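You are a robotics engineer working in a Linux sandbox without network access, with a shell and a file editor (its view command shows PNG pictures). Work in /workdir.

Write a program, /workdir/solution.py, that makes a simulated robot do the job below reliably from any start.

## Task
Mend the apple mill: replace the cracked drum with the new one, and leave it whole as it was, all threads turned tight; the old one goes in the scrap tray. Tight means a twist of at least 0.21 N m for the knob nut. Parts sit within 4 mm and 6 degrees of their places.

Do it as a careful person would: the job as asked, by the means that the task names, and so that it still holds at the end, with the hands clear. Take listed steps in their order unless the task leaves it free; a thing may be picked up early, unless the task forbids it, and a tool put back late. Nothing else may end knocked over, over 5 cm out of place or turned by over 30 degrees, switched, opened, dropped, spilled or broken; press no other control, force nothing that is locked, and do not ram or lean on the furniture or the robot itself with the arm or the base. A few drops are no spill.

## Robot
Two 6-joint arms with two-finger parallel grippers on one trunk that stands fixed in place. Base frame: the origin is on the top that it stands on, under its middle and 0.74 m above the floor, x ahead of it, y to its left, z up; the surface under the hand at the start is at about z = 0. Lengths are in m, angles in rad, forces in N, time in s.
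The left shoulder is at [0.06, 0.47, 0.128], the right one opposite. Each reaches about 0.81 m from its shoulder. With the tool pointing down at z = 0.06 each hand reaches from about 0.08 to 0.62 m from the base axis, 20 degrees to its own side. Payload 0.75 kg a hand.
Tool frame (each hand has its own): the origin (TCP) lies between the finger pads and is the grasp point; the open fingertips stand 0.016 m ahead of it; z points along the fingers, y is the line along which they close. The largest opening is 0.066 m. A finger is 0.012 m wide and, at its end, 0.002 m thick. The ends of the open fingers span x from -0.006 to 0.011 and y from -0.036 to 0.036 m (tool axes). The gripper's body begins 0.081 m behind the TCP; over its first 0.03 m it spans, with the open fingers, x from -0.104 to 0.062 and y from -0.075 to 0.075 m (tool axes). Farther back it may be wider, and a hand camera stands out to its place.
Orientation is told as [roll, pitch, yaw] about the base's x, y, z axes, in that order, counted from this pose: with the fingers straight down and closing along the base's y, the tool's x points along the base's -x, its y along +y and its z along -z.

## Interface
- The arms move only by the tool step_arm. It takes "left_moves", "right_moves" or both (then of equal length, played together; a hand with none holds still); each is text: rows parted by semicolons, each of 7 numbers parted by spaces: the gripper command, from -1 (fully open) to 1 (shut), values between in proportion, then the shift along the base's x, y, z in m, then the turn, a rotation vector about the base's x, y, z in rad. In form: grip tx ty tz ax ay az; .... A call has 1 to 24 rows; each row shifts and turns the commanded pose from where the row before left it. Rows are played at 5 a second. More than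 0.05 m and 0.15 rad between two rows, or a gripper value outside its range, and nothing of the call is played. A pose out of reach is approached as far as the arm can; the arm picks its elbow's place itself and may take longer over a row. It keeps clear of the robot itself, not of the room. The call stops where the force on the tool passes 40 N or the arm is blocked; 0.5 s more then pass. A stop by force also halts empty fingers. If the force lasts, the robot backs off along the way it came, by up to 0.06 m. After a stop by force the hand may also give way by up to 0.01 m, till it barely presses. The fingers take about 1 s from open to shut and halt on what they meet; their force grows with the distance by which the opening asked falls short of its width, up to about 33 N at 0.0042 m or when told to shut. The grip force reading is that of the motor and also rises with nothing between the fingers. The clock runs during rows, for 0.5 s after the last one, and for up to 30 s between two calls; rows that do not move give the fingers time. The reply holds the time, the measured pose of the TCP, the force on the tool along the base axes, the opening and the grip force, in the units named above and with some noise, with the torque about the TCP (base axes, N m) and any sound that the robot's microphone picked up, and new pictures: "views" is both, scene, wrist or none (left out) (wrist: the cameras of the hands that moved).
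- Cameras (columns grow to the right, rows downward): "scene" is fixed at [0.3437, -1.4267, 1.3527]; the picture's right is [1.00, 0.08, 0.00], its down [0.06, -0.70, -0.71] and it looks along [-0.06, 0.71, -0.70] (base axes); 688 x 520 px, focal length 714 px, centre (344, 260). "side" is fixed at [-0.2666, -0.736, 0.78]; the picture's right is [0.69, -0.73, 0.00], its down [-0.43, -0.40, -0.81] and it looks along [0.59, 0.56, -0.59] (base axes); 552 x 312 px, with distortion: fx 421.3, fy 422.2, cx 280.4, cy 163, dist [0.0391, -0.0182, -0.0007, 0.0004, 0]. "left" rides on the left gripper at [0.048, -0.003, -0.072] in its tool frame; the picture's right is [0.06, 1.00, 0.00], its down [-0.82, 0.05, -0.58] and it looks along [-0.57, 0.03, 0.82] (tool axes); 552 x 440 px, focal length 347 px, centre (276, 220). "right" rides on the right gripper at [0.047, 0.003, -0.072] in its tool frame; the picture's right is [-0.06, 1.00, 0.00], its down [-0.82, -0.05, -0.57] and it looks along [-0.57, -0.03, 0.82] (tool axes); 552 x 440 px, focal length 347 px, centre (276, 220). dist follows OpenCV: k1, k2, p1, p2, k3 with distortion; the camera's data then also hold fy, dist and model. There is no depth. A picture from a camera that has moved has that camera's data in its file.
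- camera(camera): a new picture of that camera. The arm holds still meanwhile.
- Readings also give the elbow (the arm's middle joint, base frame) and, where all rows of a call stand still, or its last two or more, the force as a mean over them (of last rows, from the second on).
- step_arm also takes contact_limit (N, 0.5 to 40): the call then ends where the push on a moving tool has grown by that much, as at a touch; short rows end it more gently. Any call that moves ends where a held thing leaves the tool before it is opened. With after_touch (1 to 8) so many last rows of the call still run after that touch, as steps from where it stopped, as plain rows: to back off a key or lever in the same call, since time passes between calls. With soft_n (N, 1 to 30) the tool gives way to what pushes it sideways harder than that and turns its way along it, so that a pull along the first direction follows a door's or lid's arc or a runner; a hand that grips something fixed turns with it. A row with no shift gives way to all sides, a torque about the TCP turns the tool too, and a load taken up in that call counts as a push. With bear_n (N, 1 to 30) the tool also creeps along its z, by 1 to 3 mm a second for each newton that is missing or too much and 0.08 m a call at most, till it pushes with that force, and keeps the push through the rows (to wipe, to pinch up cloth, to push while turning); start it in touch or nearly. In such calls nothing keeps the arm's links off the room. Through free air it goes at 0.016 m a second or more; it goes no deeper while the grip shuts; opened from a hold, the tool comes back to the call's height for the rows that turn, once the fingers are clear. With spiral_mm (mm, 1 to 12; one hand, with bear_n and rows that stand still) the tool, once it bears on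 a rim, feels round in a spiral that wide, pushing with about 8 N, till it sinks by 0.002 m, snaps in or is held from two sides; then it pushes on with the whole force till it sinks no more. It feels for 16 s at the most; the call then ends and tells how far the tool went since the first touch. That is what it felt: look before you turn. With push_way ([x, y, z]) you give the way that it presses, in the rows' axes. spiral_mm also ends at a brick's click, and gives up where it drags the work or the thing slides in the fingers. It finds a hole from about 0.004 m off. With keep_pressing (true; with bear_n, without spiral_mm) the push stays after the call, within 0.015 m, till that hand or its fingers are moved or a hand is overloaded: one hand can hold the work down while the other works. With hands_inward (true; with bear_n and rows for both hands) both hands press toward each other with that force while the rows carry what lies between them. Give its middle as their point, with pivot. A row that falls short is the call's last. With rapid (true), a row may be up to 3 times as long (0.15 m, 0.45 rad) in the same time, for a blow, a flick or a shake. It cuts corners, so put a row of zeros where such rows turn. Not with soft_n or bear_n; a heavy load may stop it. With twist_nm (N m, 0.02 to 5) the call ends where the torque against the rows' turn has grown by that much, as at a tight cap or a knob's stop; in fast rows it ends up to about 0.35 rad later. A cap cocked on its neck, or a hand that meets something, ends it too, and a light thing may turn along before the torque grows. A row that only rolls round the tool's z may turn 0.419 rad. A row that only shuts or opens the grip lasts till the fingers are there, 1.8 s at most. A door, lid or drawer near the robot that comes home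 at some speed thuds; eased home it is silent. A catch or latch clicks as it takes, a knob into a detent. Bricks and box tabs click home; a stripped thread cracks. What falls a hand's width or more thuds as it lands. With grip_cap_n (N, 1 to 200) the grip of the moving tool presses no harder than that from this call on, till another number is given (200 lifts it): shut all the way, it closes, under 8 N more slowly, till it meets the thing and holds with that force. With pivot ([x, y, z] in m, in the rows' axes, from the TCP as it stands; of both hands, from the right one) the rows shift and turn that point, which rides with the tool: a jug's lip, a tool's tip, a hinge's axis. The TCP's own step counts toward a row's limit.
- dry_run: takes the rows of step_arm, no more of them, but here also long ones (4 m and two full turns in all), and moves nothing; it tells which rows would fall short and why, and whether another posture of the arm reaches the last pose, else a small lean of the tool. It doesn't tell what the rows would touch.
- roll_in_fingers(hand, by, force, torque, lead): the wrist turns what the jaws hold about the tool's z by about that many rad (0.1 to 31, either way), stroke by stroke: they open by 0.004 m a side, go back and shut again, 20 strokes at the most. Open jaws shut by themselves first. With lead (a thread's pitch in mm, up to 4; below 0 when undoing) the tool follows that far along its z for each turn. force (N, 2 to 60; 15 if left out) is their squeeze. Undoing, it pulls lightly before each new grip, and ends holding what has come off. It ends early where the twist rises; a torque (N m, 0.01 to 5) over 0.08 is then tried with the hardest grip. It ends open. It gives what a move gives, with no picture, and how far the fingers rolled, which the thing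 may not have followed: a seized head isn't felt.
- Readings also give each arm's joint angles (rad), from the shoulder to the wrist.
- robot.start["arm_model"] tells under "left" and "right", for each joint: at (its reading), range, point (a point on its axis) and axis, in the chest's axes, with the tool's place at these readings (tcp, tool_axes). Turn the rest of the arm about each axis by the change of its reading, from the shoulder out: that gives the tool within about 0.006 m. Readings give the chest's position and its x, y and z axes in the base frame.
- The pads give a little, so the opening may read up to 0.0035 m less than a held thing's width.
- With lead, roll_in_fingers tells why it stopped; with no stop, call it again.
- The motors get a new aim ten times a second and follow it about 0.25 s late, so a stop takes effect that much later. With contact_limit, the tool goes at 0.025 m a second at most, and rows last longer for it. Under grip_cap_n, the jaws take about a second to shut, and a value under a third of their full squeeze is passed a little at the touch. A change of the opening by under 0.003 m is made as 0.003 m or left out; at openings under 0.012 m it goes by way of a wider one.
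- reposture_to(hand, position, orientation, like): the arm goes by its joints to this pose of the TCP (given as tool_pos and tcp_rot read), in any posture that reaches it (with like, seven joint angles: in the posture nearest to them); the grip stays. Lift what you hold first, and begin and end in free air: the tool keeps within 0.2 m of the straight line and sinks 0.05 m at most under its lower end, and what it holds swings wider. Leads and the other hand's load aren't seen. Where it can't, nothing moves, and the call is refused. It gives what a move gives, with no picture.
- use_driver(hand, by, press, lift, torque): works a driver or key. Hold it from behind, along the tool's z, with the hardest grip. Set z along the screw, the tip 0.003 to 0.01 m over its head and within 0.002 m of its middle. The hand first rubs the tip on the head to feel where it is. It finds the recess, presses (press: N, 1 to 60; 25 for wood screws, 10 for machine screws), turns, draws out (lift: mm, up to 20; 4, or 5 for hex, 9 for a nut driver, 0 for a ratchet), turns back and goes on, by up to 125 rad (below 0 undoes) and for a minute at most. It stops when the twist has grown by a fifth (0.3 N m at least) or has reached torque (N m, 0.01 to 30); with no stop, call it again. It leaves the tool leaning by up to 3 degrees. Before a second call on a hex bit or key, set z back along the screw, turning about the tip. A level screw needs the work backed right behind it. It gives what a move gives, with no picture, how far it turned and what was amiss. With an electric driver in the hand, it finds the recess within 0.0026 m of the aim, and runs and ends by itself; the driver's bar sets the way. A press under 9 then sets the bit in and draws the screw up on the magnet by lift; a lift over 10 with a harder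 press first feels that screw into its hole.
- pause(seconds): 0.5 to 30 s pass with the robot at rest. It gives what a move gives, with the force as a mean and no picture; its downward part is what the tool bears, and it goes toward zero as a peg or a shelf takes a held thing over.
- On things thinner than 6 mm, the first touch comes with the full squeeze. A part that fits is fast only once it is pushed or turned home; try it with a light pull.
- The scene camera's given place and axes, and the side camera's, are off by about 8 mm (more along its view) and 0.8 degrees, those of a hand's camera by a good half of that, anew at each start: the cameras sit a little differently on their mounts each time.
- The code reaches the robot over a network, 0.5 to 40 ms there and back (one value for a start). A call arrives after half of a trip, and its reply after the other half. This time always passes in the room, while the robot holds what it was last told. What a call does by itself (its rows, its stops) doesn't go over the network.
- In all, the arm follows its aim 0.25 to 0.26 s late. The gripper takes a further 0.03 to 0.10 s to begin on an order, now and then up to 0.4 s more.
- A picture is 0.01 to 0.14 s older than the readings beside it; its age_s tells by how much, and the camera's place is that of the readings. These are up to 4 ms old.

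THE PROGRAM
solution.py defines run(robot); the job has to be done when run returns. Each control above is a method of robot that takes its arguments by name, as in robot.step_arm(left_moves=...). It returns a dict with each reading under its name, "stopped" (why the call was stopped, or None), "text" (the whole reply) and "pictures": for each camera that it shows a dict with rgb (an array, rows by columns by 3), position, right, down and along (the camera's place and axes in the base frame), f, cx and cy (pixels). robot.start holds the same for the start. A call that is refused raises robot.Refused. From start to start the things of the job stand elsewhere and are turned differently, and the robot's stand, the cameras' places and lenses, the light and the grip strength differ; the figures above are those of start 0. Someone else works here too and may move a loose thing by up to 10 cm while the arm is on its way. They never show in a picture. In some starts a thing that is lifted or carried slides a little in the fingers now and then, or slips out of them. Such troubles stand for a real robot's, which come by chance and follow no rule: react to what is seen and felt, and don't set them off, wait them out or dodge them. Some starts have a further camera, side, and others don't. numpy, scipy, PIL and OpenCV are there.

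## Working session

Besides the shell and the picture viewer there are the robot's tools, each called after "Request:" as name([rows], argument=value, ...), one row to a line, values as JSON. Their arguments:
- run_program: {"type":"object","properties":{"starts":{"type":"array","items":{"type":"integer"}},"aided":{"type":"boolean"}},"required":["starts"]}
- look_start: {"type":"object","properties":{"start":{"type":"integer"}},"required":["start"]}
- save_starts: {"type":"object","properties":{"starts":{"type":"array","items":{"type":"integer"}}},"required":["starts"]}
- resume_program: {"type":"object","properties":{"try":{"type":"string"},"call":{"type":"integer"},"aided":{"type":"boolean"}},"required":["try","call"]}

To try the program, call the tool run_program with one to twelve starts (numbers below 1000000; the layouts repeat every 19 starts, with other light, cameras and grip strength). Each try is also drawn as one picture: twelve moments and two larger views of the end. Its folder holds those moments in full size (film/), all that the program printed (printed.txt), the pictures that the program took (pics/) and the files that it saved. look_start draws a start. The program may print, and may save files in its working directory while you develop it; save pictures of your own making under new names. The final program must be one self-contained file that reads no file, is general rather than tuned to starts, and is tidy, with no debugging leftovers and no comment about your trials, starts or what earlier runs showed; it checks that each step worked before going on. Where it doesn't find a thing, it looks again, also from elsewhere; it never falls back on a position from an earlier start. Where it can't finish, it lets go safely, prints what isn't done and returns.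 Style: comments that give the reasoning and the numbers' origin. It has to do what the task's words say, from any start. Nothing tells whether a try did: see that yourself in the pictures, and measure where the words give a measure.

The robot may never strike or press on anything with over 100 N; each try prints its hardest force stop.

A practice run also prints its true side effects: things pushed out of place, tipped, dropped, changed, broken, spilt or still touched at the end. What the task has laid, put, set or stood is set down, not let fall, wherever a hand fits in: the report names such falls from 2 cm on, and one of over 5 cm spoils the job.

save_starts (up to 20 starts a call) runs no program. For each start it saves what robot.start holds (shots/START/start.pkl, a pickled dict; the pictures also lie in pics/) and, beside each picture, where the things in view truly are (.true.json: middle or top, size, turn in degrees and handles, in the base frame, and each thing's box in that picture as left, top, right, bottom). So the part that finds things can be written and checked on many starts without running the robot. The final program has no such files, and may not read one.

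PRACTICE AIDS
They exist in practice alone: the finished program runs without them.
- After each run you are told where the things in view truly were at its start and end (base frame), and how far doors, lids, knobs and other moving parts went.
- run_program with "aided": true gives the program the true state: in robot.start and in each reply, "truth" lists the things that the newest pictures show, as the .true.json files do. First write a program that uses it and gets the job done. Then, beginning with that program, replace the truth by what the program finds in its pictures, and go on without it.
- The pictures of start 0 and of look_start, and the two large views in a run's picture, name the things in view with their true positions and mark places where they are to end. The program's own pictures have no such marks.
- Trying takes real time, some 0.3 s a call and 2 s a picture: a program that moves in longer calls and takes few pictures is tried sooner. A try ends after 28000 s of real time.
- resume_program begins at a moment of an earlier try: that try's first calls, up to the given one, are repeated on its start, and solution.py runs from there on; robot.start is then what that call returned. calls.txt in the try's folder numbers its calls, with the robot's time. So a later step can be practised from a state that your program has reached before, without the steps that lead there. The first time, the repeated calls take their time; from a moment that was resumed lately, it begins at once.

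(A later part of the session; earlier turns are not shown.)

```bash
cd /workdir && cat src/c_parts.py src/d_arm.py
```

```text
# ------------------------------------------------------------------ the things
# All poses are in the mill's frame: its origin is on the table under the hopper's
# middle, z is up, and the handwheel is on the -y side.  The sizes were measured by
# fitting these shapes to close pictures; they are good to about 0.3 mm.

AXLE_Z = 90.0
STUDS = (np.array([36.0, 58.0, 0.0]), np.array([-36.0, -58.0, 0.0]))
STUD_TOP = 140.2


def frame_shape():
    solids = [box(74.7, 74.6, (0, 7.3), GREEN)]
    for y in ((-63.8, -52.1), (52.1, 63.8)):
        solids.append(box(52.85, y, (7.3, AXLE_Z), GREEN, [box(6.5, y, (84, AXLE_Z))]))
    for x in ((-52.85, -49.5), (49.5, 52.85)):
        solids.append(box(x, 52.1, (50.8, 77.4), GREEN))
    for x, y in itertools.product((-65.1, 65.1), (-64.1, 64.1)):
        solids.append(rod(Z, (7.3, 9), 3.4, STEEL, at=(x, y, 0), facets=12))
    # Each side wall has a long stud and, opposite it, a short peg.
    for stud in STUDS:
        for at, top, radius in ((stud, STUD_TOP, 4), (stud * (-1, 1, 1), 101.6, 2.6)):
            solids.append(rod(Z, (AXLE_Z, top - 1.2), radius, STEEL, at=at, facets=16))
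            solids.append(rod(Z, (top - 1.2, top), (radius, radius - 1), STEEL, at=at, facets=16))
    return Shape(*solids)


def drum_shape(body, metal, tooth_top):
    """About the middle of its body; the square end is at -y.  Every other row of teeth
    is set off along the axle, so the teeth tell how the square is turned."""
    teeth = [box(1.2, (y - 3, y + 3), (21.8, tooth_top), metal).moved(turned(Y, row * 45))
             for row in range(8) for y in np.arange(-2.5, 3) * 15 + (-3.5 if row % 2 else 2.5)]
    return Shape(rod(Y, 48.4, 22.3, body, facets=32), rod(Y, (-79.4, 68.5), 5.9, metal),
                 box(3.95, (-102.8, -79.4), 3.95, metal), *teeth)


def hopper_shape():
    """About the middle of its underside."""
    inside = Solid(slab((-26, 26), (-40, 40), 7.7), slab((-66, 66), (-40, 40), 55.6))
    holes = [box(26, 40, (0, 7.7))] + [rod(Z, (0, 7.7), 4.7, at=stud, facets=16) for stud in STUDS]
    return Shape(box(51.8, 67.9, (0, 7.7), WOOD, holes),
                 Solid(slab((-31.3, 31.3), (-45.7, 45.7), 7.7), slab((-71.4, 71.4), (-45.7, 45.7), 55.6), WOOD, [inside]))


def wheel_shape():
    """About the middle of its hub; the crank handle hangs below it."""
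    spoke = box((10.9, 41), 2.55, 3.75, RED)
    return Shape(rod(Y, 5.75, 49.9, RED, [rod(Y, 5.75, 40.4, facets=32)], facets=48),
                 box(10.9, 9.8, 10.9, RED, [box(4.45, 9.8, 4.45)]),
                 *(spoke.moved(turned(Y, angle)) for angle in range(0, 360, 90)),
                 rod(Y, (-27.6, -2.55), (8, 5.2), WOOD, at=(0, 0, -27.8), facets=16),
                 rod(Y, (-35.8, -27.6), (6.45, 8), WOOD, at=(0, 0, -27.8), facets=16))


def nut_shape():
    """About its foot.  The head's eight lobes are made of two solids with four each."""
    rim = np.array([apply(turned(Z, lobe + side), (14.4 if side else 16.5) * X)
                    for lobe in range(0, 360, 90) for side in (-22.5, 0, 22.5)])
    half = Solid(rim + 60.3 * Z, rim + 79.8 * Z, BLACK)
    return Shape(rod(Z, (1, 60.3), 8.05, STEEL), half, half.moved(turned(Z, 45)), creases=False)


def stand_shape():
    rails = [box(69.7, y, (4, 36), BROWN, [box(x, y, (29, 36)) for x in ((-46.6, -33.4), (33.4, 46.6))])
             for y in ((-64.3, -54.5), (54.5, 64.3))]
    return Shape(box(75, 69, (0, 4), BROWN), *rails)


FRAME = frame_shape()
HOPPER = hopper_shape()
WHEEL = wheel_shape()
CAP = Shape(box(51.5, 6.85, (0, 28), OCHRE,
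                [box(6.8, 6.85, (0, 6.6))] + [rod(Z, (0, 28), 4.75, at=(x, 0, 0), facets=16) for x in (-36, 36)]))
RING = Shape(rod(Y, 5.85, 12, OCHRE, [rod(Y, 5.85, 6.7)]))
NUT = nut_shape()
OLD_DRUM, NEW_DRUM = drum_shape(BROWN, RUST, 22.6), drum_shape(WOOD, STEEL, 25)
STAND = stand_shape()
# The tray's edges are rounded, so only its silhouette is sharp.
TRAY = Shape(Solid(slab((-47, 47), (-112, 112), 0), slab((-50, 50), (-115, 115), 25), RED, [box(45, 110, (4, 25))]),
             creases=False)
BLOCK = Shape(box(50, 37, (0, 18), BROWN, [box(34, (-33.9, -21.2), (4, 18)), box(7, (7.3, 32.2), (14.6, 18))]))
LEAFLET = Shape(Solid(slab((-210, 210), (-95, -92), 0), slab((-210, 210), (51, 54), 263), PAPER))
# What the robot has on the table, in its own frame: a mast that leans back, and each
# arm's foot with a case behind it.
ROBOT = Shape(rod(Z, (0, 45), 44, STEEL), rod(Z, (45, 100), 34, BLACK),
              rod(Z, (0, 560), 25, BLACK).moved(pose(70 * Z) @ turned(Y, -16)),
              *(solid for y in (-470, 470) for solid in (rod(Z, (0, 20), 105, BLACK, at=(60, y, 0), facets=8),
                                                         rod(Z, (20, 110), 60, BLACK, at=(60, y, 0), facets=8),
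                                                         box((-130, -20), (y - 55, y + 55), (0, 70), BLACK))))


def fingers(opening, back=-24.0):
    """The two fingers in the tool's frame, from their tips to `back`."""
    share = (15.8 - back) / 39.2
    x = (-1.4 - 13.7 * share, 8.6 + 7.8 * share)
    sides = ((opening / 2 + 0.15, opening / 2 + 1.65), (opening / 2 + 0.15 + 3.7 * share, opening / 2 + 1.65 + 17.1 * share))
    return Shape(*(Solid(slab((-1.4, 8.6), np.multiply(sides[0], s), 15.8), slab(x, np.multiply(sides[1], s), back), BLACK)
                   for s in (-1, 1)), creases=False)


@cache
def hand_solids(opening):
    """The whole hand: the fingers, the body as the task gives it, and the two cameras' cases."""
    return (*fingers(opening, -81).solids, box((-104, 62), 75, (-111, -81)), box((-125, 62), 75, (-200, -111)),
            box((32, 64), 20, (-95, -62)))


# ------------------------------------------------------------------ how they are handled

DOWN = np.diag([-1.0, 1.0, -1.0])   # the tool's axes with the fingers straight down


def above(place, heading=0):
    """The tool pointing down; at heading 0 it closes along y, with its camera on the -x side."""
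    return pose(place) @ turned(Z, heading) @ pose(rotation=DOWN)


def turns(axis, step, end=360, start=0):
    return [turned(axis, angle) for angle in np.arange(start, end, step)]


@dataclass(eq=False)
class Grasp:
    tool: np.ndarray    # its pose in the part's frame
    width: float        # what the opening reads with the part between the fingers
    opening: float      # of the fingers as they come and go


def grasps(tools, leans, pinch, width, opening):
    """Ways to put the tool's point `pinch` where one of `tools` is, with the camera on either
    side, leaning about the line along which the fingers close."""
    return [Grasp(tool @ side @ turned(Y, lean) @ pose(np.negative(pinch)), width, opening)
            for tool in tools for side in turns(Z, 180) for lean in leans]


@dataclass(eq=False)
class Kind:
    shape: Shape
    downs: tuple = (-Z,)        # what may point down on the table: first as wanted, then each a quarter turn farther off
    spins: tuple = (SAME,)      # turns that leave it so alike that only a close look tells
    twins: tuple = (SAME,)      # turns that change nothing
    ways: tuple = ()            # to grasp it
    axis: tuple = (0, 0, 0)     # along which it may slide and about which it may roll

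    @cached_property
    def grasps(self):
        """Those of its ways in which the open hand keeps off the part itself."""
        return [grasp for grasp in self.ways
                if min(solid.outside(apply(inv(grasp.tool), self.shape.skin[0])).min() for solid in hand_solids(grasp.opening)) > 1]

    @cached_property
    def rests(self):
        upright = [pose(rotation=turn(swing(unit(down), -Z) if down[2] < 0.99 else np.pi * Y)) for down in self.downs]
        return [shifted(t, -apply(t, self.shape.corners)[:, 2].min() * Z) for t in upright]

    def levelled(self, where):
        """A pose on the table without the small tilt that its measuring gave it."""
        for down in self.downs:
            tilt = swing(where[:3, :3] @ unit(down), -Z)
            if np.linalg.norm(tilt) < 4 * DEG:
                return nudged(where, np.r_[0, 0, 0, tilt])
        return where


# Grasps that lean by 45 degrees or more are for a part that has fallen over: it is taken
# leaning one way and set down leaning the other, which gives it a quarter turn.
# The pads' middle lies 2.5 mm off the TCP, and the fingertips 16 mm ahead of it.
PADS, TIPS = (2.5, 0, 0), (3.3, 0, 12)

# The nut is held on two lobes a side, with the fingertips 4 mm below its head: lower, they
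# would brush the hopper.  Fallen, it lies on head and foot, and is taken by the sleeve.
NUT_GRIP = 72.0
NUT_KIND = Kind(NUT, downs=(-Z, np.array([0.917, 0.38, -0.12]), Z), twins=turns(Z, 45), spins=turns(Z, 11.25, 45), axis=Z,
                ways=grasps([above(NUT_GRIP * Z, heading) for heading in np.arange(22.5, 180, 45)], [0], (0, 0, 0), 30.5, 46)
                + grasps([above(38 * Z, heading) for heading in np.arange(0, 180, 22.5)], (-60, 60, -120, 120), (3.3, 0, 10), 15.5, 32))
# The hopper is too wide for the fingers, so it is taken by one of its two upright walls.
HOPPER_KIND = Kind(HOPPER, ways=grasps([above((0, y, 48)) for y in (-42.85, 42.85)], (0, -15, 15, -30, 30), PADS, 5.3, 26))
# The wheel is taken by its rim, with its middle so far off the tool's axis that the camera
# sees both ends of the rim.  Fallen, it lies on hub or handle, and a finger goes between two spokes.
WHEEL_KIND = Kind(WHEEL, downs=(-Z, Y, np.array([0, -0.92, 0.39])), spins=turns(Y, 15), axis=Y,
                  ways=grasps([roll @ above((0, 0, 0)) for roll in turns(Y, 15, 121, -120)], [0], (-12.4, 0, 46.3), 11.5, 36)
                  + grasps([roll @ above((45.2, 0, 0), 90) for roll in turns(Y, 90, start=45)], (-50, 50, -130, 130), TIPS, 9.5, 24))
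# The ring is taken by the fingertips, leaning so that the camera looks into its bore.
RING_KIND = Kind(RING, downs=(-Z, Y), twins=[flip @ roll for flip in turns(Z, 180) for roll in turns(Y, 15)], axis=Y,
                 ways=grasps([roll @ above((0, 0, 0), 90) for roll in turns(Y, 15)], (-20, -30, -55), (-1, 0, 11), 22.7, 38))
# A cap is taken by the fingertips and toward its stud, where the drum leaves room for a finger.
# One that lies on its side can only be stood on its end, and from there be laid upright.
CAP_KIND = Kind(CAP, downs=(-Z, -X, Y, Z),
                ways=grasps([above((21, 0, 24))], (0, -15, 15, -30, 30, -45, 45), TIPS, 13.7, 27)
                + grasps([pose((21, 0, 6))], (0, -45, 45), TIPS, 13.7, 27)
                + grasps([pose((21, -1.5, 14)) @ turned(X, -90)], (0, -45, 45), TIPS, 27.7, 44))
# With its teeth a drum is a prism of sixteen faces, and lies still only on one of them.
DRUM_FACES = turns(Y, 22.5, start=11.25)
OLD_DRUM_KIND, NEW_DRUM_KIND = (
    Kind(shape, twins=turns(Y, 90), spins=[flip @ roll for flip in turns(Z, 180) for roll in turns(Y, 15, 90)], axis=Y,
         ways=grasps([roll @ above((0, -4, 0), 90) for roll in DRUM_FACES], (0, -15, 15, -30, 30), (2.5, 0, 9), 46, 64))
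    for shape in (OLD_DRUM, NEW_DRUM))


# ------------------------------------------------------------------ the arms

UPPER_ARM, ELBOW_OFFSET, FOREARM, WRIST = 300.0, 59.55, 300.0, 199.7   # from the arm model
JOINT_LIMITS = np.array([(-3.0, 3.0), (-1.75, 1.18), (0.32, 3.05), (-3.0, 3.0), (0.2, 2.15), (-3.0, 3.0)])
# The elbow reads 0.2 when the arm is straight; the robot follows well only from 13 degrees more.
LEAST_BEND = 0.42
# Fitted to slow moves both ways, in rad: how far each joint sags behind its aim for each
# metre of the lever that the arm's weight has on it, and how far the aim must lead before
# friction lets it move, without load and for each metre of that lever.
SAG = np.array([0, 55.0, 36.0, 70.0, 30.0, 0]) / 1000
DRAG = np.array([2.0, 4.7, 2.0, 2.7, 2.9, 2.4]) / 1000
DRAG_BY_LOAD = np.array([0, 28.0, 13.0, 0, 30.0, 0]) / 1000
WIDEST = 66.0
# The doubt about an arm before it has looked: where its base stands in the mill's frame,
# the zero of each joint, and the camera's seat on the hand.
ARM_DOUBT = np.r_[[20.0] * 3, 1 * DEG, 1 * DEG, 4 * DEG, [3 * DEG] * 6, [4.0] * 3, [0.4 * DEG] * 3]
# What those terms leave unexplained at the tool.
ARM_SCATTER = spread(0.7, 0.25)


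class Trouble(Exception):
    """A step that did not work."""


class Stopped(Trouble):
    """A move that the robot ended early."""


def slopes(function, x, step=1e-5):
    """The matrix that tells how a pose changes with the numbers it depends on."""
    here = function(x)
    return np.array([change_to(function(x + step * e), here) / step for e in np.eye(len(x))]).T


def finger_shadow(view, tool, opening):
    """The pixels that the hand's own fingers cover."""
    mask = np.zeros(view.blind.shape, np.uint8)
    for finger, border in zip(fingers(opening).solids, (-999, 999)):
        corners = view.project(apply(tool, finger.corners))[0]
        tip, inner_tip, outer, inner = corners[[2, 0, 6, 4]]
        # Behind the tapered part each finger has a square heel.
        heel = tip + 1.45 * (outer - tip)
        edge = [corners[1], tip, heel, heel + (border, 0), (heel[0] + border, 999), inner_tip + 4 * (inner - inner_tip), inner_tip]
        cv2.fillPoly(mask, [np.int32(np.round(edge))], 1)
    return cv2.dilate(mask, np.ones((7, 7), np.uint8)) > 0


class Arm:
    """One arm.  Its readings are off by degrees, so it learns its own errors from what
    its camera sees, and is always told where the tool is truly to go."""

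    def __init__(self, robot, name):
        self.robot, self.name = robot, name
        self.side = 1 if name == "left" else -1
        self.shoulder = (np.array(robot.start["arm_model"][name]["point"][1]) + robot.start["chest position"]) * 1000
        self.grip, self.held = -1.0, None
        self.read(robot.start)
        self.aim, self.bias = self.q, np.zeros(6)
        view = View(robot.start["pictures"][name])
        self.first_mount, self.tint, self.mount_mark = inv(self.forward(self.q)) @ view.camera, view.table_tint(), None
        self.begin(SAME)

    def begin(self, base):
        """Forgets what it has learnt, and takes the robot to stand at about this pose."""
        self.first_base, self.local, self.marks = base, SAME, []
        self.errors, self.errors_cov = np.zeros(18), np.diag(ARM_DOUBT ** 2)

    # -- kinematics

    def forward(self, q):
        """The tool's pose in the robot's own reckoning."""
        about_z = -self.side * Z
        upper = turn(about_z * q[0]) @ turn(Y * q[1])
        fore = upper @ turn(Y * q[2])
        hand = fore @ turn(about_z * q[3]) @ turn(Y * q[4]) @ turn(about_z * q[5])
        return pose(self.shoulder + upper @ (ELBOW_OFFSET, 0, UPPER_ARM) + fore[:, 2] * FOREARM + hand[:, 2] * WRIST, hand)

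    def links(self, q):
        """The places of the elbow and the wrist, and the joints' axes."""
        about_z = -self.side * Z
        upper = turn(about_z * q[0]) @ turn(Y * q[1])
        fore = upper @ turn(Y * q[2])
        bent = fore @ turn(about_z * q[3]) @ turn(Y * q[4])
        elbow = self.shoulder + upper @ (ELBOW_OFFSET, 0, UPPER_ARM)
        return elbow, elbow + fore[:, 2] * FOREARM, np.array([about_z, upper[:, 1], upper[:, 1], fore @ about_z, bent[:, 1], bent[:, 2]])

    def inverse(self, tool):
        """Elbow-up joint angles for a pose; past full reach the arm is just stretched."""
        wrist = tool[:3, 3] - WRIST * tool[:3, 2] - self.shoulder
        upper, span = np.hypot(UPPER_ARM, ELBOW_OFFSET), np.linalg.norm(wrist)
        bend = np.arccos(np.clip((span ** 2 - upper ** 2 - FOREARM ** 2) / (2 * upper * FOREARM), -1, 1))
        kink, heading = np.arctan2(ELBOW_OFFSET, UPPER_ARM), np.arctan2(wrist[1], wrist[0])
        lift = np.arccos(wrist[2] / span) - np.arctan2(FOREARM * np.sin(bend), upper + FOREARM * np.cos(bend)) - kink
        hand = (turn(Z * heading) @ turn(Y * (lift + bend + kink))).T @ tool[:3, :3]
        roll = -self.side * np.arctan2(hand[2, 1], -hand[2, 0])
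        return np.array([-self.side * heading, lift, bend + kink, -self.side * np.arctan2(hand[1, 2], hand[0, 2]),
                         np.arccos(np.clip(hand[2, 2], -1, 1)), roll])

    @property
    def base(self):
        return self.local @ nudged(self.first_base, self.errors[:6])

    @property
    def mount(self):
        return nudged(self.first_mount, self.errors[12:])

    @property
    def tool(self):
        return self.tool_at(self.q)

    def tool_at(self, q):
        return self.base @ self.forward(q + self.errors[6:12])

    def joints_for(self, tool):
        return wrapped(self.inverse(inv(self.base) @ tool) - self.errors[6:12])

    @staticmethod
    def allowed(q):
        return bool(((q > JOINT_LIMITS[:, 0]) & (q < JOINT_LIMITS[:, 1])).all())

    def effort(self, tool):
        """How awkward a pose is: nothing with the elbow well bent, the tool upright and the
        wrist far from its stops; infinite out of reach."""
        if tool[2, 2] > -0.3:
            return np.inf
        q = self.joints_for(tool)
        if not self.allowed(q) or q[2] < LEAST_BEND or abs(q[5]) > 2.9:
            return np.inf
        awkward = (1.2 - q[2]) / 0.35, (q[2] - 2.3) / 0.3, np.arccos(min(-tool[2, 2], 1)) / (25 * DEG), (abs(q[5]) - 2.4) / 0.4
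        return float((np.maximum(awkward, 0) ** 2).sum())

    def within_reach(self, tool):
        """The pose, leaning outward as far as it takes to reach it.  It leans about what the
        hand holds, so that this stays where it was meant to be."""
        pivot = (tool @ self.held.pose if self.held else tool)[:3, 3]
        across = unit(np.cross(pivot - apply(self.base, self.shoulder), Z))
        for lean in range(0, 50, 2):
            leaning = pose(pivot) @ turned(across, lean) @ shifted(tool, -pivot)
            q = self.joints_for(leaning)
            if q[2] > LEAST_BEND + 0.08 and q[4] < JOINT_LIMITS[4, 1] - 0.05:
                break
        return leaning

    # -- learning its errors

    def camera_for(self, q, errors):
        return nudged(self.first_base, errors[:6]) @ self.forward(q + errors[6:12]) @ nudged(self.first_mount, errors[12:])

    def place_camera(self, view):
        """Gives one of its views the camera's pose, and the doubt about it, as known by now."""
        tool = self.tool_at(view.joints)
        by_errors = slopes(lambda errors: self.camera_for(view.joints, errors), self.errors)
        view.camera = tool @ self.mount
        view.doubt = by_errors @ self.errors_cov @ by_errors.T + carried(ARM_SCATTER, tool, view.camera)

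    def look(self):
        self.play([self.aim], views="wrist")
        view = View(self.reply["pictures"][self.name], self.tint)
        view.joints = self.q
        self.place_camera(view)
        view.blind = finger_shadow(view, self.tool, self.opening)
        return view

    def seat_camera(self):
        """The fingers show in every picture, which tells how the camera sits on the hand."""
        view = View(self.reply["pictures"][self.name], self.tint)
        view.camera, view.doubt = self.first_mount, np.diag(ARM_DOUBT[12:] ** 2)
        cov, found = locate(view, fingers(self.opening), SAME, view.doubt_at(SAME)).alone()
        cov = carried(cov + spread(0.2, 0.4), SAME, self.first_mount)
        self.mount_mark = inv(found) @ self.first_mount, np.linalg.inv(np.linalg.cholesky(cov))
        self.fit()

    def learn(self, view, seen):
        """Takes in a sighting of the mill, which truly stands at the origin."""
        seen_cov, found = seen.alone()
        scatter = carried(ARM_SCATTER, self.tool_at(view.joints), SAME)
        # Sightings from one posture err alike, so a new one takes the place of its nearest.
        gaps = [np.linalg.norm(q - view.joints) for q, _, _ in self.marks]
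        if gaps and (min(gaps) < 0.04 or len(gaps) >= 30):
            del self.marks[np.argmin(gaps)]
        self.marks.append((view.joints, inv(view.camera) @ found, np.linalg.inv(np.linalg.cholesky(seen_cov + scatter))))
        self.fit()
        # The rest of the misfit belongs to this posture, and holds for moves near it.
        rest = change_to(SAME, self.camera_for(view.joints, self.errors) @ self.marks[-1][1])
        self.local = nudged(SAME, scatter @ np.linalg.solve(seen_cov + scatter, rest))
        self.place_camera(view)

    def fit(self):
        def misfits(errors):
            rows = [errors / ARM_DOUBT]
            if self.mount_mark:
                rows.append(self.mount_mark[1] @ change_to(nudged(self.first_mount, errors[12:]), self.mount_mark[0]))
            for q, mill, scale in self.marks:
                row = scale @ change_to(self.camera_for(q, errors) @ mill, SAME)
                # A sighting that is far out counts less.
                rows.append(row / (1 + row @ row / 25) ** 0.25)
            return np.concatenate(rows)

        result = least_squares(misfits, self.errors, x_scale=ARM_DOUBT, max_nfev=12 if len(self.marks) < 6 else 3)
        self.errors, self.errors_cov = result.x, np.linalg.inv(result.jac.T @ result.jac)

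    # -- moving

    def read(self, reply):
        def get(key):
            return np.array(reply[f"{self.name}_{key}"])
        # The tool's pose is read more finely than the joints are, so it refines them.
        told = pose(get("tool_pos") * 1000, Rotation.from_euler("xyz", get("tcp_rot")).as_matrix() @ DOWN)
        q = np.delete(get("joint angles"), 2)
        fine = np.repeat([1 / 0.05, 1 / 0.0005], 3)
        rows = slopes(self.forward, q) * fine[:, None]
        self.q = q + np.linalg.solve(rows.T @ rows + np.eye(6) / 0.001 ** 2, rows.T @ (fine * change_to(told, self.forward(q))))
        self.opening, self.squeeze = float(get("opening")) * 1000, float(get("finger_force"))
        self.force, self.torque, self.reply = get("ft_force"), get("wrist_torque"), reply

    def call(self, method, **arguments):
        try:
            reply = getattr(self.robot, method)(**arguments)
        except self.robot.Refused as refusal:
            raise Trouble(f"{method} was refused: {refusal}") from None
        self.read(reply)
        return reply

    def anchor(self):
        """Rows count from the commanded pose, which is not told at the start; this sets it."""
        self.aim, self.bias = self.q + self.friction(self.q)[0] - self.bias, np.zeros(6)
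        aim = self.forward(self.aim)
        self.call("reposture_to", hand=self.name, position=list(aim[:3, 3] / 1000),
                  orientation=list(Rotation.from_matrix(aim[:3, :3] @ DOWN).as_euler("xyz")),
                  like=list(np.insert(self.q, 2, 0)))

    def play(self, aims, **options):
        """Sends a row for each set of joint aims."""
        for first in range(0, len(aims), 24):
            rows = []
            for aim in aims[first:first + 24]:
                change = change_to(self.forward(aim), self.forward(self.aim))
                rows.append(" ".join(f"{v:.7f}" for v in (self.grip, *change[:3] / 1000, *change[3:])))
                self.aim = aim
            reply = self.call("step_arm", **{f"{self.name}_moves": "; ".join(rows)}, **options)
            stopped = reply["stopped"] or ("out of reach" if "out of reach" in reply["text"] else None)
            if stopped:
                # A stop moves the commanded pose to the measured one, from which the arm would sag.
                self.anchor()
            if self.has_dropped():
                raise Trouble(f"the {self.held.name} has slipped out of the fingers")
            if stopped:
                raise Stopped(f"the {self.name} arm stopped: {stopped}")

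    def has_dropped(self):
        return self.held and self.opening < 0.5 * self.held.grasp.width

    def friction(self, q):
        """The middle and the half width of the band in which each joint's aim may lead it
        without moving it."""
        elbow, wrist, axes = self.links(q)
        hand = wrist + 110 * axes[5]
        arms = [0 * X, (elbow + hand) / 2 - self.shoulder, hand - elbow, hand - wrist, hand - wrist, 0 * X]
        lever_arm = (np.cross(arms, -Z) * axes).sum(1) / 1000
        return self.bias - SAG * lever_arm, DRAG + DRAG_BY_LOAD * abs(lever_arm)

    def follow(self, path, speed, free=True, **options):
        """Runs through joint angles at `speed` mm a row, each joint's aim leading it by
        what friction takes, so that the tool keeps to the path."""
        path = np.array([self.q, *path])
        tools = [self.forward(q) for q in path]
        steps = [change_to(b, a) for a, b in zip(tools, tools[1:])]
        travel = np.cumsum([0] + [max(np.linalg.norm(s[:3]), 230 * np.linalg.norm(s[3:]), 1e-6) for s in steps])
        # Fast moves begin and end gently.
        rows = int(np.ceil(travel[-1] / speed)) + (3 if speed > 8 else 0)
        pace = np.minimum(np.minimum(np.arange(rows) + 1, rows - np.arange(rows)), 3 if speed > 8 else 1)
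        marks = np.cumsum(pace) / pace.sum() * travel[-1]
        middle, band = self.friction(self.q)
        at, side, aims = self.q, np.clip((self.aim - middle - self.q) / band, -1, 1), []
        driven = np.zeros(6, bool)
        for q in np.array([np.interp(marks, travel, joint) for joint in path.T]).T:
            # The band is known to about 2 mrad, so it is not crossed for less than that.
            moves = (abs(q - at) > 0.0015) | ((q - at) * side > 0) & (abs(side) > 0.6)
            side, at, driven = np.where(moves, np.sign(q - at), side), np.where(moves, q, at), driven | moves
            middle, band = self.friction(q)
            aims.append(at + middle + side * band)
        self.play(aims, **options)
        if free:
            # The true command wanders off the one sent by some tenths of a mm a call.
            self.bias = self.bias + np.where(driven, 0.7, 0.3) * np.clip(at - self.q, -0.015, 0.015)

    def line(self, goal, start=None):
        """Joint angles along the straight way between two poses; the wrist rolls evenly."""
        start = self.tool if start is None else start
        change = np.r_[goal[:3, 3] - start[:3, 3], swing(start[:3, 2], goal[:3, 2])]
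        rolls = self.joints_for(start)[5], self.joints_for(goal)[5]
        steps = max(np.linalg.norm(change[:3]) / 6, np.linalg.norm(change[3:]) / 0.05, abs(rolls[1] - rolls[0]) / 0.1)
        return [np.r_[self.joints_for(nudged(start, change * share))[:5], np.interp(share, (0, 1), rolls)]
                for share in np.linspace(0, 1, 2 + int(steps))[1:]]

    def slide(self, goal, speed=6.0, free=True):
        self.follow(self.line(goal), speed, free)

    def settle(self, goal, way, within, point=(0, 0, 16), tries=5):
        """Brings a point of the tool to within so many mm of the line that runs through its goal
        along `way`.  A joint at rest sticks and then jumps, so each try backs off 4 mm
        and comes in moving."""
        for attempt in range(tries):
            miss = change_to(goal @ pose(point), self.tool @ pose(point))
            along = miss[:3] @ way
            near = np.linalg.norm(miss[:3] - along * way) < within and abs(along) < 1.5 and np.linalg.norm(miss[3:]) < 0.8 * DEG
            if near or attempt > 1 and along > 3:
                return
            self.follow([self.joints_for(shifted(goal, -4 * way)), self.joints_for(goal)], 2)

    def open_to(self, opening, **options):
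        self.grip = float(np.clip(1 - 2 * opening / WIDEST, -1, 1))
        self.play([self.aim], **options)
```

```bash
cd /workdir && cat src/e_bench.py src/f_watch.py
```

```text
# ------------------------------------------------------------------ the bench, and planning on it

HOVER = 50.0    # how far back from a grasp the hand waits to look
# Someone may move a loose thing unseen, so the hands cross the table above the tallest part on it:
# the wheel in its slot.
CROSSING = 120.0


@dataclass(eq=False)
class Thing:
    name: str
    kind: Kind
    pose: np.ndarray = None     # in the mill's frame, or while it is held in the tool's; None till found
    place: "Place" = None       # what it sits in; None on the bare table
    places: list = field(default_factory=list)  # that it has been in or on its way to
    holder: Arm = None
    grasp: Grasp = None
    gripped: np.ndarray = None  # its pose in the tool's frame when it was taken, or last slid
    sure: bool = True           # has a close look told which way round it is?
    lost: bool = False

    @property
    def where(self):
        return self.pose if self.holder is None else self.holder.tool @ self.pose


@dataclass(eq=False)
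class Place:
    host: Thing                 # None for the bare table
    poses: list                 # that a part may take there, in the host's frame
    length: float = 0.0         # of the way from the part's first touch to such a pose
    way: tuple = (0, 0, -1)     # along which it goes in, in the host's frame
    tip: tuple = None           # the part's point that has to meet a hole or a stud, if any has to
    push: float = 2.0           # how far past the pose it is pushed to be sure that it is home
    turning: bool = True        # has the part to turn as the host turns?
    lean: float = 35.0          # how far the tool may lean there, in degrees
    play: float = 4.0           # how far beside its way a part is still in it
    costs: list = None          # of the poses, where some are better than others

    @property
    def slid(self):
        """How far the host has slid along the way in.  The drum has play along its axle, and
        what goes on the axle is to end where it was in the mill, wherever the drum is."""
        host = self.host
        return (host.pose - host.place.seat)[:3, 3] @ self.way if host and host.place and not host.holder else 0.0

    @property
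    def depth(self):
        return self.length - self.slid

    @property
    def origin(self):
        return SAME if self.host is None else self.host.pose @ pose(np.multiply(self.way, -self.slid))

    @property
    def inward(self):
        return self.origin[:3, :3] @ self.way

    @property
    def seat(self):
        return self.origin @ self.poses[0]

    def holds(self, where):
        """Is a part with this pose in the place, or on its way into it?"""
        off = np.array([(self.origin @ local - where)[:3, 3] for local in self.poses])
        along = off @ self.inward
        return bool(((along > -6) & (along < self.depth) & (np.linalg.norm(np.cross(off, self.inward), axis=1) < self.play)).any())


TABLE_TOP = Place(None, [], lean=72)


@dataclass
class Move:
    place: Place
    arm: Arm
    grasp: Grasp
    local: np.ndarray   # the part's pose in the place
    twin: np.ndarray    # the turn, of those that change nothing, with which it goes there


def joined(things):
    """One shape made of several things that stand fast together."""
    return Shape(*(solid.moved(thing.pose) for thing in things for solid in thing.kind.shape.solids))


def looking(target, distance, heading, slant, aside=0):
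    """The tool's pose from which its camera sees a point, `slant` degrees off straight down, in
    the upper half of the picture, which the fingers leave free, and `aside` degrees off its middle."""
    view = pose(target) @ turned(Z, heading) @ turned(Y, -slant) @ pose(distance * Z)
    return view @ turned(X, aside) @ turned(Y, 20) @ pose(rotation=DOWN) @ pose((-47.6, 0, 71.7))


def hand_corners(opening):
    return np.vstack([solid.corners for solid in hand_solids(round(opening))])


def lowest_point(arm, tool):
    """The height of the hand or of its load, whichever is lower."""
    load = apply(arm.held.pose, arm.held.kind.shape.corners) if arm.held else np.zeros((0, 3))
    return apply(tool, np.vstack([hand_corners(arm.opening), load]))[:, 2].min()


class Bench:
    """What is known of the things on the table, and how the arms get about among them."""

    def __init__(self, robot):
        self.robot = robot
        self.arms = [Arm(robot, name) for name in ("left", "right")]
        self.trunk = Thing("robot", Kind(ROBOT), SAME)
        self.frame = Thing("mill", Kind(FRAME), SAME)
        self.tray = Thing("scrap tray", Kind(TRAY))
        self.leaflet = Thing("leaflet", Kind(LEAFLET))
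        self.stand = Thing("drum stand", Kind(STAND))
        self.block = Thing("slotted block", Kind(BLOCK, spins=turns(Z, 180)))
        self.new_drum = Thing("new drum", NEW_DRUM_KIND)

        def fitted(name, kind, host, where, length, **details):
            place = Place(host, [where], length, **details)
            return Thing(name, kind, place.seat, place, [place])

        # The lengths are from where a stud's top, the axle's end or a wall's edge is first met.
        self.old_drum = fitted("cracked drum", OLD_DRUM_KIND, self.frame, pose(AXLE_Z * Z), 25)
        self.caps = [fitted("bearing cap", CAP_KIND, self.frame, side @ pose((0, STUDS[0][1], AXLE_Z)), STUD_TOP - AXLE_Z,
                            tip=(36, 0, 0)) for side in turns(Z, 180)]
        self.ring = fitted("spacer ring", RING_KIND, self.old_drum, pose(-72.6 * Y), 36,
                           way=Y, tip=(0, 5.85, 0), push=0.5, turning=False)
        self.wheel = fitted("handwheel", WHEEL_KIND, self.old_drum, pose(-91.2 * Y), 21.5, way=Y, tip=(0, 9.8, 0), push=0.5)
        self.hopper = fitted("hopper", HOPPER_KIND, self.frame, pose(118 * Z), STUD_TOP - 118, tip=(0, 0, 0))
        self.nuts = [fitted("knob nut", NUT_KIND, self.frame, pose(stud + 126 * Z), STUD_TOP - 126, tip=(0, 0, 0), lean=10)
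                     for stud in STUDS]
        self.parts = [self.old_drum, *self.caps, self.ring, self.wheel, self.hopper, *self.nuts]
        self.loose = [self.tray, self.leaflet, self.stand, self.block, self.new_drum]

    def bodies(self, but=()):
        return [(thing.kind.shape, thing.where) for thing in (self.trunk, self.frame, *self.parts, *self.loose)
                if thing.pose is not None and thing not in but]

    def in_mill(self, thing):
        return thing is self.frame or bool(thing and thing.place and self.in_mill(thing.place.host))

    # -- room

    def obstacles(self, but=()):
        return np.vstack([apply(where, shape.skin[0]) for shape, where in self.bodies(but)])

    @staticmethod
    def clearance(points, arm, tool, opening, load=None):
        """About how near the hand, its load and the forearm come to the points and to the table."""
        groups = [(hand_solids(round(opening)), hand_corners(opening), tool)]
        if load:
            groups.append((load.kind.shape.solids, load.kind.shape.corners, tool @ load.pose))
        least = 40.0
        for solids, corners, where in groups:
            local = apply(inv(where), points)
            local = local[((local > corners.min(0) - 30) & (local < corners.max(0) + 30)).all(1)]
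            least = min(least, apply(where, corners)[:, 2].min(), *(solid.outside(local).min(initial=40) for solid in solids))
        # The forearm with its motors is about 90 mm thick.
        elbow, wrist = apply(arm.base, arm.links(arm.joints_for(tool) + arm.errors[6:12])[:2])
        high = points[points[:, 2] > min(elbow[2], wrist[2]) - 85] - elbow
        along = np.clip(high @ (wrist - elbow) / FOREARM ** 2, 0, 1)
        return min(least, np.linalg.norm(high - np.outer(along, wrist - elbow), axis=1).min(initial=85) - 45)

    def free_table(self, thing, rest):
        """A few spots with room round them, near the mill, and for each arm within easy reach."""
        # The wheel needs the space before it to come off and go on.
        points = np.vstack([self.obstacles([thing]), WHEEL.skin[0] + (0, -130, AXLE_Z)])
        spots = apply(self.trunk.pose, np.mgrid[40:521:15, -450:451:15, 0:1].reshape(3, -1).T)
        size = np.linalg.norm(apply(rest, thing.kind.shape.corners)[:, :2], axis=1).max()
        room = cKDTree(points[points[:, 2] < 330, :2]).query(spots[:, :2])[0] - size
        # The open fingers need 45 mm beside a thing; more makes every grasp possible.
        cost = np.where(room < 20, np.inf, (np.maximum(70 - room, 0) / 15) ** 2) + (np.linalg.norm(spots, axis=1) / 200) ** 2
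        chosen = []
        for arm in self.arms:
            span = np.linalg.norm((spots - apply(arm.base, arm.shoulder))[:, :2], axis=1)
            left = cost + (np.maximum(abs(span - 370) - 110, 0) / 30) ** 2
            for _ in range(4):
                chosen.append(left.argmin())
                left[np.linalg.norm(spots - spots[chosen[-1]], axis=1) < 80] = np.inf
        chosen = [k for k in set(chosen) if np.isfinite(cost[k])]
        return replace(TABLE_TOP, poses=[pose(spots[k]) @ yaw @ rest for k in chosen for yaw in turns(Z, 45)],
                       costs=np.repeat(cost[chosen], 8))

    # -- choosing how to take a thing and where to put it

    def choose(self, thing, place):
        """The move into a place that has the least effort and the most room; None if no arm can do it."""
        points, origin = self.obstacles([thing]), thing.place or TABLE_TOP

        def ends(tool, at):
            return tool, shifted(tool, -(at.depth + 4) * at.inward)

        def effort(arm, tool, at):
            return max(map(arm.effort, ends(tool, at))) if -tool[2, 2] > np.cos(at.lean * DEG) else np.inf

        def crowding(arm, grasp, where, at):
            tool = where @ grasp.tool
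            room = min(self.clearance(points, arm, arm.within_reach(tool @ pose(-HOVER * Z)), WIDEST),
                       *(self.clearance(points, arm, end, grasp.opening) for end in ends(tool, at)))
            return np.inf if room < 0.5 else (max(14 - room, 0) / 4) ** 2

        @cache
        def crowding_at_source(arm, grasp):
            return 0 if thing.holder else crowding(arm, grasp, thing.pose, origin)

        if thing.holder:
            holds = [(0, thing.holder, replace(thing.grasp, tool=inv(thing.pose)))]
        else:
            holds = [(effort(arm, thing.pose @ grasp.tool, origin), arm, grasp) for arm in self.arms for grasp in thing.kind.grasps]
        moves, host = [], place.origin
        for cost, arm, grasp in (hold for hold in holds if np.isfinite(hold[0])):
            roll = arm.joints_for(thing.where @ grasp.tool)[5]
            for (i, local), twin in itertools.product(enumerate(place.poses), thing.kind.twins if place.host else [SAME]):
                tool = host @ local @ twin @ grasp.tool
                total = cost + effort(arm, tool, place) + (0 if place.costs is None else place.costs[i])
                if np.isfinite(total):
                    moves.append((total + 0.15 * abs(arm.joints_for(tool)[5] - roll), Move(place, arm, grasp, local, twin)))
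        # Room takes long to work out, so that is done only for moves that may still be the best.
        least, best = np.inf, None
        for total, move in sorted(moves, key=lambda item: item[0]):
            if total < least and (total := total + crowding_at_source(move.arm, move.grasp)) < least:
                total += crowding(move.arm, move.grasp, host @ move.local @ move.twin, place)
                if total < least:
                    least, best = total, move
        return best

    # -- getting there

    def route(self, arm, goal):
        """The lowest clear way up, across and down, as three lists of joint angles."""
        points, start = self.obstacles([arm.held]), arm.tool

        def room(tool):
            return self.clearance(points, arm, tool, arm.opening, arm.held)

        # A fast move keeps 20 mm off everything, but its ends may lie in narrow places.
        ends = [(end, min(room(end), 5) - 2) for end in (start, goal)]

        def clear(path):
            for q in path[::-2]:
                tool = arm.tool_at(q)
                needed = min(least + 0.2 * np.linalg.norm(change_to(tool, end) * (1, 1, 0, 0, 0, 80)) for end, least in ends)
                if not arm.allowed(q) or room(tool) < min(needed, 20):
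                    return False
            return True

        far = np.linalg.norm((goal - start)[:2, 3]) > 60
        lowest = max(end[2, 3] + far * max(CROSSING - lowest_point(arm, end), 0) for end in (start, goal))
        # A swing of the first joint to either side gets round the mast.
        for detour, height in itertools.product((0, 0.3, -0.3, 0.6, -0.6), np.arange(lowest, max(lowest + 1, 400), 20)):
            up, over = (end if height < end[2, 3] + 1 else arm.within_reach(shifted(end, (height - end[2, 3]) * Z))
                        for end in (start, goal))
            first, last = arm.joints_for(up), arm.joints_for(over)
            shares = np.linspace(0, 1, 3 + int(np.linalg.norm((last - first) * (50, 50, 30, 20, 20, 10)) + 100 * abs(detour)))
            across = [first + share * (last - first) + detour * np.sin(share * np.pi) * np.eye(6)[0] for share in shares]
            down = arm.line(goal, over)
            if clear(across) and clear(down):
                return arm.line(up), across, down
        raise Trouble(f"the {arm.name} arm has no clear way")

    def travel(self, arm, goal):
        """Takes a hand to a pose some way off, after the other one has made room."""
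        for other in self.arms:
            if other is not arm:
                self.rest(other)
        self.go(arm, goal)

    def go(self, arm, goal):
        for leg, speed in zip(self.route(arm, goal), (10, 18, 12) if arm.held else (16, 27, 16)):
            if abs(np.array(leg) - arm.q).max() > 0.01:
                arm.follow(leg, speed)
        arm.local = SAME
        arm.anchor()

    def rest(self, arm):
        """Out to its own side, higher than anything on the table."""
        aside = self.trunk.pose @ above((300, arm.side * 500, 330))
        if apart(arm.tool, aside)[0] > 60:
            self.go(arm, aside)


# ------------------------------------------------------------------ finding and following things

# How far a thing is usually off where it should be: in its seat, by the play there; on the
# table, by how it was let go; in the hand (tool axes), by what flat pads leave free.
SEATED = spread(0.5, 0.4)
LYING = spread((2.5, 2.5, 1), (0.4, 0.4, 3))
IN_HAND = spread((1, 0.5, 1), (1, 2, 0.7))
# A part that is truly there has an edge along about two thirds of its outline.  A fit that may
# roam finds chance edges along up to half of it, and so has to be better.
LEAST_MERIT, LEAST_ROAMING_MERIT = 0.42, 0.53


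class Lost(Trouble):
    """A thing that is not where it was; it is marked to be searched for."""

    def __init__(self, thing):
        super().__init__(f"the {thing.name} is not where it was")
        thing.lost = True


class Watcher(Bench):
    """Keeps what is known of the things true to the pictures."""

    def sight_mill(self, arm, view, doubted=None):
        """Corrects what the arm believes of itself, and with it the view's camera."""
        firm = [self.frame] + [part for part in (*self.caps, self.hopper) if part is not doubted and self.is_home(part)]
        seen = locate(view, joined(firm), SAME, 2 * view.doubt_at(SAME), self.bodies(firm))
        if seen.share < 0.5 or seen.count < 25:
            return False
        arm.learn(view, seen)
        view.doubt = carried(seen.cov, SAME, view.camera)
        return True

    def is_home(self, thing):
        """Is it in its seat in the mill, with some of the task's 4 mm and 6 degrees to spare?"""
        if thing.holder or not self.in_mill(thing):
            return False
        seat = thing.place.seat
        shift, twist = change_to(thing.pose, seat).reshape(2, 3)
        axis = seat[:3, :3] @ thing.kind.axis
        if not axis.any():
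            return np.linalg.norm(shift) < 3.3 and np.linalg.norm(twist) < 4 * DEG
        return np.linalg.norm(shift) < 3.3 and thing.pose[:3, :3] @ thing.kind.axis @ axis > np.cos(4 * DEG)

    def expected(self, view, thing):
        """Where a thing should show in a view, how far it may be off in the usual way, and how
        much farther after a slide or a push."""
        if thing.holder:
            where = thing.holder.tool @ thing.gripped
            cov = carried(IN_HAND, thing.holder.tool, where)
            more = 15 * cov + spread(2, 1)
        elif self.is_home(thing):
            # Only its slide along its axis and its roll are kept from the last look.
            seat = thing.place.seat
            axis = seat[:3, :3] @ thing.kind.axis
            where = nudged(seat, (change_to(thing.pose, seat).reshape(2, 3) @ np.outer(axis, axis)).ravel())
            cov, more = SEATED + view.doubt_at(where), spread(4, 3)
        else:
            # The table tells a thing's tilt better than a picture does, unless it lies on something else.
            where = thing.kind.levelled(thing.pose) if thing.kind.ways else flattened(thing.pose)
            tilt = 3 if where is thing.pose else 0.3
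            cov, more = LYING + view.doubt_at(where), spread((10, 10, 3), (tilt, tilt, 10))
        axis = where[:3, :3] @ thing.kind.axis
        free = np.kron(np.diag([1.0, 4 * DEG]) ** 2, np.outer(axis, axis))
        return where, cov + free, more + 15 * free

    def follow(self, view, thing, doubting=False):
        """Fits a thing where it should be, and again with room for a slide or a push, which is
        believed only if it fits clearly better.  What is home in the mill stays there, and is
        doubted only on request.  Tells whether the thing was seen."""
        (where, cov, more), shape, others = self.expected(view, thing), thing.kind.shape, self.bodies([thing])
        spins, home = [SAME] if thing.sure else thing.kind.spins, self.is_home(thing)
        seen = usual = max((locate(view, shape, where @ spin, cov, others) for spin in spins), key=lambda fit: fit.merit)
        if doubting or not home:
            unusual = locate(view, shape, where if thing.sure else usual.pose, cov + more, others)
            if unusual.merit > max(usual.merit + (0.15 if home else 0.08), LEAST_ROAMING_MERIT):
                seen = unusual
        if seen.merit < LEAST_MERIT:
            return False
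        thing.pose = inv(thing.holder.tool) @ seen.pose if thing.holder else seen.pose
        if thing.holder and (seen is not usual or not thing.sure):
            thing.gripped = thing.pose
        thing.sure = True
        return True

    def watch(self, arm, thing):
        """One look for all that a step depends on: the mill, what the hand holds, and the thing
        that it goes to.  What sits in the mill may be too hidden to be seen; a loose thing has to show."""
        view = arm.look()
        if self.in_mill(thing):
            self.sight_mill(arm, view)
        if arm.held:
            self.follow(view, arm.held)
        if thing not in (None, self.frame) and not self.follow(view, thing) and not self.is_home(thing):
            raise Lost(thing)

    def vantages(self, thing, nearest):
        """Poses from which a hand has a good view of a thing, each from another side.  A hand
        that holds something looks past it."""
        shape, points = thing.kind.shape, self.obstacles([arm.held for arm in self.arms])
        target, marks = apply(thing.pose, shape.middle), apply(thing.pose, shape.skin[0][::len(shape.skin[0]) // 30])
        options = []
        for arm, heading, slant in itertools.product(self.arms, range(0, 360, 30), (10, 30, 45)):
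            for aside, farther in itertools.product((-24, 24) if arm.held else (0,), (0, 50, 110)):
                tool = looking(target, nearest + farther, heading, slant, aside)
                if np.isfinite(arm.effort(tool)) and self.clearance(points, arm, tool, arm.opening, arm.held) > 25:
                    eye = (tool @ arm.mount)[:3, 3]
                    hidden = np.any([other.cast(apply(inv(where), eye), (marks - eye) @ where[:3, :3])[0] < 0.98
                                     for other, where in self.bodies([thing, arm.held])], 0)
                    # A view from straight above tells little of a thing's height.
                    cost = arm.effort(tool) + 20 * hidden.mean() + farther / 50 + (slant < 20) + apart(tool, arm.tool)[0] / 300
                    options.append((cost, arm, heading, tool))
                    break
        used = []
        for _, arm, heading, tool in sorted(options, key=lambda option: option[0]):
            if all(abs(wrapped(heading - other, 360)) > 50 for other in used) and self.can_go(arm, tool):
                used.append(heading)
                yield arm, tool

    def can_go(self, arm, goal):
        try:
            return bool(self.route(arm, goal))
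        except Trouble:
            return False

    def sees(self, arm, thing):
        """A look with no trust in where a thing was put."""
        view = arm.look()
        if self.in_mill(thing):
            self.sight_mill(arm, view, thing)
        return self.follow(view, thing, doubting=True)

    def inspect(self, thing):
        """A close look, which also tells which way round a thing lies."""
        for arm, tool in itertools.islice(self.vantages(thing, 110 + 1.4 * thing.kind.shape.radius), 2):
            self.travel(arm, tool)
            if self.sees(arm, thing):
                return
        raise Lost(thing)

    @staticmethod
    def best_fit(shape, guesses, views, others):
        """Of some rough poses, the one that comes to fit the views best; None if none fits them."""
        best, most = None, LEAST_MERIT
        for where in guesses:
            # A guess is good to a few cells of the chart that it was taken from.
            cov, seen = spread([max(shape.radius / 12, 5)] * 2 + [3], (3, 3, 7)), []
            # Each view starts from what the one before it found, so they have to agree.
            for view in sorted(views, key=lambda view: -len(Outline(view, shape, where, others).points))[:3]:
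                seen.append(locate(view, shape, where, cov + view.doubt_at(where), others))
                if seen[-1].merit > LEAST_MERIT:
                    where, cov = seen[-1].pose, seen[-1].cov + view.doubt_at(where) + SEATED
            merit = np.average([fit.merit for fit in seen], weights=[fit.count / max(fit.share, 0.01) + 1 for fit in seen])
            if merit > most:
                best, most = where, merit
        return best

    def find(self, thing, views, middle, radius, guesses=()):
        """Looks for a thing on the table within `radius` of `middle`, and at some further poses.
        What sits in it goes along with it."""
        riders = [part for part in self.parts if part.place and part.place.host is thing and not part.holder]
        shape, others = thing.kind.shape, self.bodies([thing, *riders])
        on_table = likely_poses(views, shape, thing.kind.rests, middle, radius, others, 6)
        found = self.best_fit(shape, [*on_table, *guesses], views, others)
        if found is None:
            return False
        if not thing.kind.ways:
            found = flattened(found)
            # Of two poses that only a close look tells apart, the one nearer its last is taken.
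            if thing.pose is not None:
                found = min((found @ spin for spin in thing.kind.spins), key=lambda where: apart(where, thing.pose)[1])
        for part in riders:
            part.pose = found @ inv(thing.pose) @ part.pose
        thing.pose, thing.sure, thing.lost = found, False, False
        thing.place = next((place for place in thing.places if place.holds(found)), None)
        return True

    def search(self, thing):
        """Looks for a thing that was moved or has fallen: round its last place first, from side
        after side, and then all over the table."""
        last, views = thing.pose, []
        # What fell may have stayed on anything below where it was.
        height = apply(last, thing.kind.shape.corners)[:, 2].min()
        below = [shifted(last, -fall * Z) for fall in np.arange(0, max(height - 5, 1), 10)]
        middle = last[:3, 3] * (1, 1, 0)
        for arm, tool in self.vantages(replace(thing, pose=below[len(below) // 2]), 280 + thing.kind.shape.radius):
            self.travel(arm, tool)
            views.append(arm.look())
            if len(views) > 1 and self.find(thing, views, middle, 170, below):
                return
        views += [view for arm in self.arms for turn_by in (0, 50) for view in self.sweep(arm, turn_by)]
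        if not self.find(thing, views, apply(self.trunk.pose, 300 * X), 500):
            raise Trouble(f"the {thing.name} is nowhere to be seen")

    # -- the first look round

    def find_mill(self):
        """Puts the robot roughly into the mill's frame, by the fixed cameras; if they fail, again
        with the arms out of their way, and last by the hands' own."""
        mill, robot = joined([self.frame, *self.parts]), [(ROBOT, SAME)]
        pictures = {name: picture for name, picture in self.robot.start["pictures"].items() if name in ("scene", "side")}
        for attempt in range(3):
            views = [View(picture, View(picture).table_tint()) for picture in pictures.values()]
            if attempt == 2:
                views = [view for arm in self.arms for view in self.sweep(arm, 0)]
            found = self.best_fit(mill, likely_poses(views, mill, [SAME], (300, 0), 450, robot, 6), views, robot)
            if found is not None:
                self.trunk.pose = inv(flattened(found))
                return
            for arm in self.arms:
                arm.slide(above((300, arm.side * 500, 330)), 25)
            pictures = {name: self.robot.camera(camera=name)["pictures"][name] for name in pictures}
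        raise Trouble("the mill is nowhere to be seen")

    def glance(self, arm, target, distance, heading, slant):
        """A view from high up, with the heading counted in the robot's frame."""
        self.travel(arm, arm.within_reach(looking(target, distance, heading + yaw_of(self.trunk.pose) / DEG, slant)))
        view = arm.look()
        arm.tint = arm.tint + 0.3 * view.table_tint(self.trunk.pose)
        return view

    def calibrate(self, arm):
        """Views of the mill from several sides, till three in a row agree."""
        arm.begin(self.trunk.pose)
        views, agreed = [], 0
        for heading, slant in ((90, 25), (45, 30), (130, 30), (70, 12), (110, 35), (20, 25), (150, 15), (90, 35)):
            views.append(self.glance(arm, 70 * Z, 390, -arm.side * heading, slant))
            if not arm.mount_mark:
                arm.seat_camera()
                arm.place_camera(views[-1])
            agreed = agreed + 1 if self.sight_mill(arm, views[-1]) else 0
            if agreed == 3:
                return views
            if not agreed:
                arm.begin(self.trunk.pose)
        raise Trouble(f"the {arm.name} hand's camera does not make out the mill")

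    def sweep(self, arm, turn_by):
        """Views that together cover an arm's half of the table."""
        return [self.glance(arm, apply(self.trunk.pose, (x, arm.side * y, 0)), 470, arm.side * (heading + turn_by), slant)
                for x, y, heading, slant in ((470, 260, 0, 30), (300, 260, 0, 15), (110, 200, -150, 25))]

    def survey(self):
        self.find_mill()
        for arm in self.arms:
            arm.begin(self.trunk.pose)
            arm.anchor()
        views = {arm: self.calibrate(arm) + self.sweep(arm, 0) for arm in self.arms}
        # By now both shoulders are known to a few mm, and the trunk stands between them.
        left, right = (apply(arm.base, arm.shoulder) for arm in self.arms)
        facing = turned(Z, np.arctan2(right[0] - left[0], left[1] - right[1]) / DEG)
        self.trunk.pose = pose((left + right) / 2 * (1, 1, 0)) @ facing @ pose(-self.arms[0].shoulder * X)
        for turn_by in (50, None):
            for arm in self.arms:
                for view in views[arm]:
                    arm.place_camera(view)
            for thing in self.loose:
                if thing.pose is None:
                    self.find(thing, sum(views.values(), []), apply(self.trunk.pose, 300 * X), 500)
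            if turn_by is None or all(thing.pose is not None for thing in self.loose):
                break
            for arm in self.arms:
                views[arm] += self.sweep(arm, turn_by)
        for thing in (self.tray, self.block, self.new_drum):
            if thing.pose is None:
                raise Trouble(f"the {thing.name} is nowhere to be seen")
```

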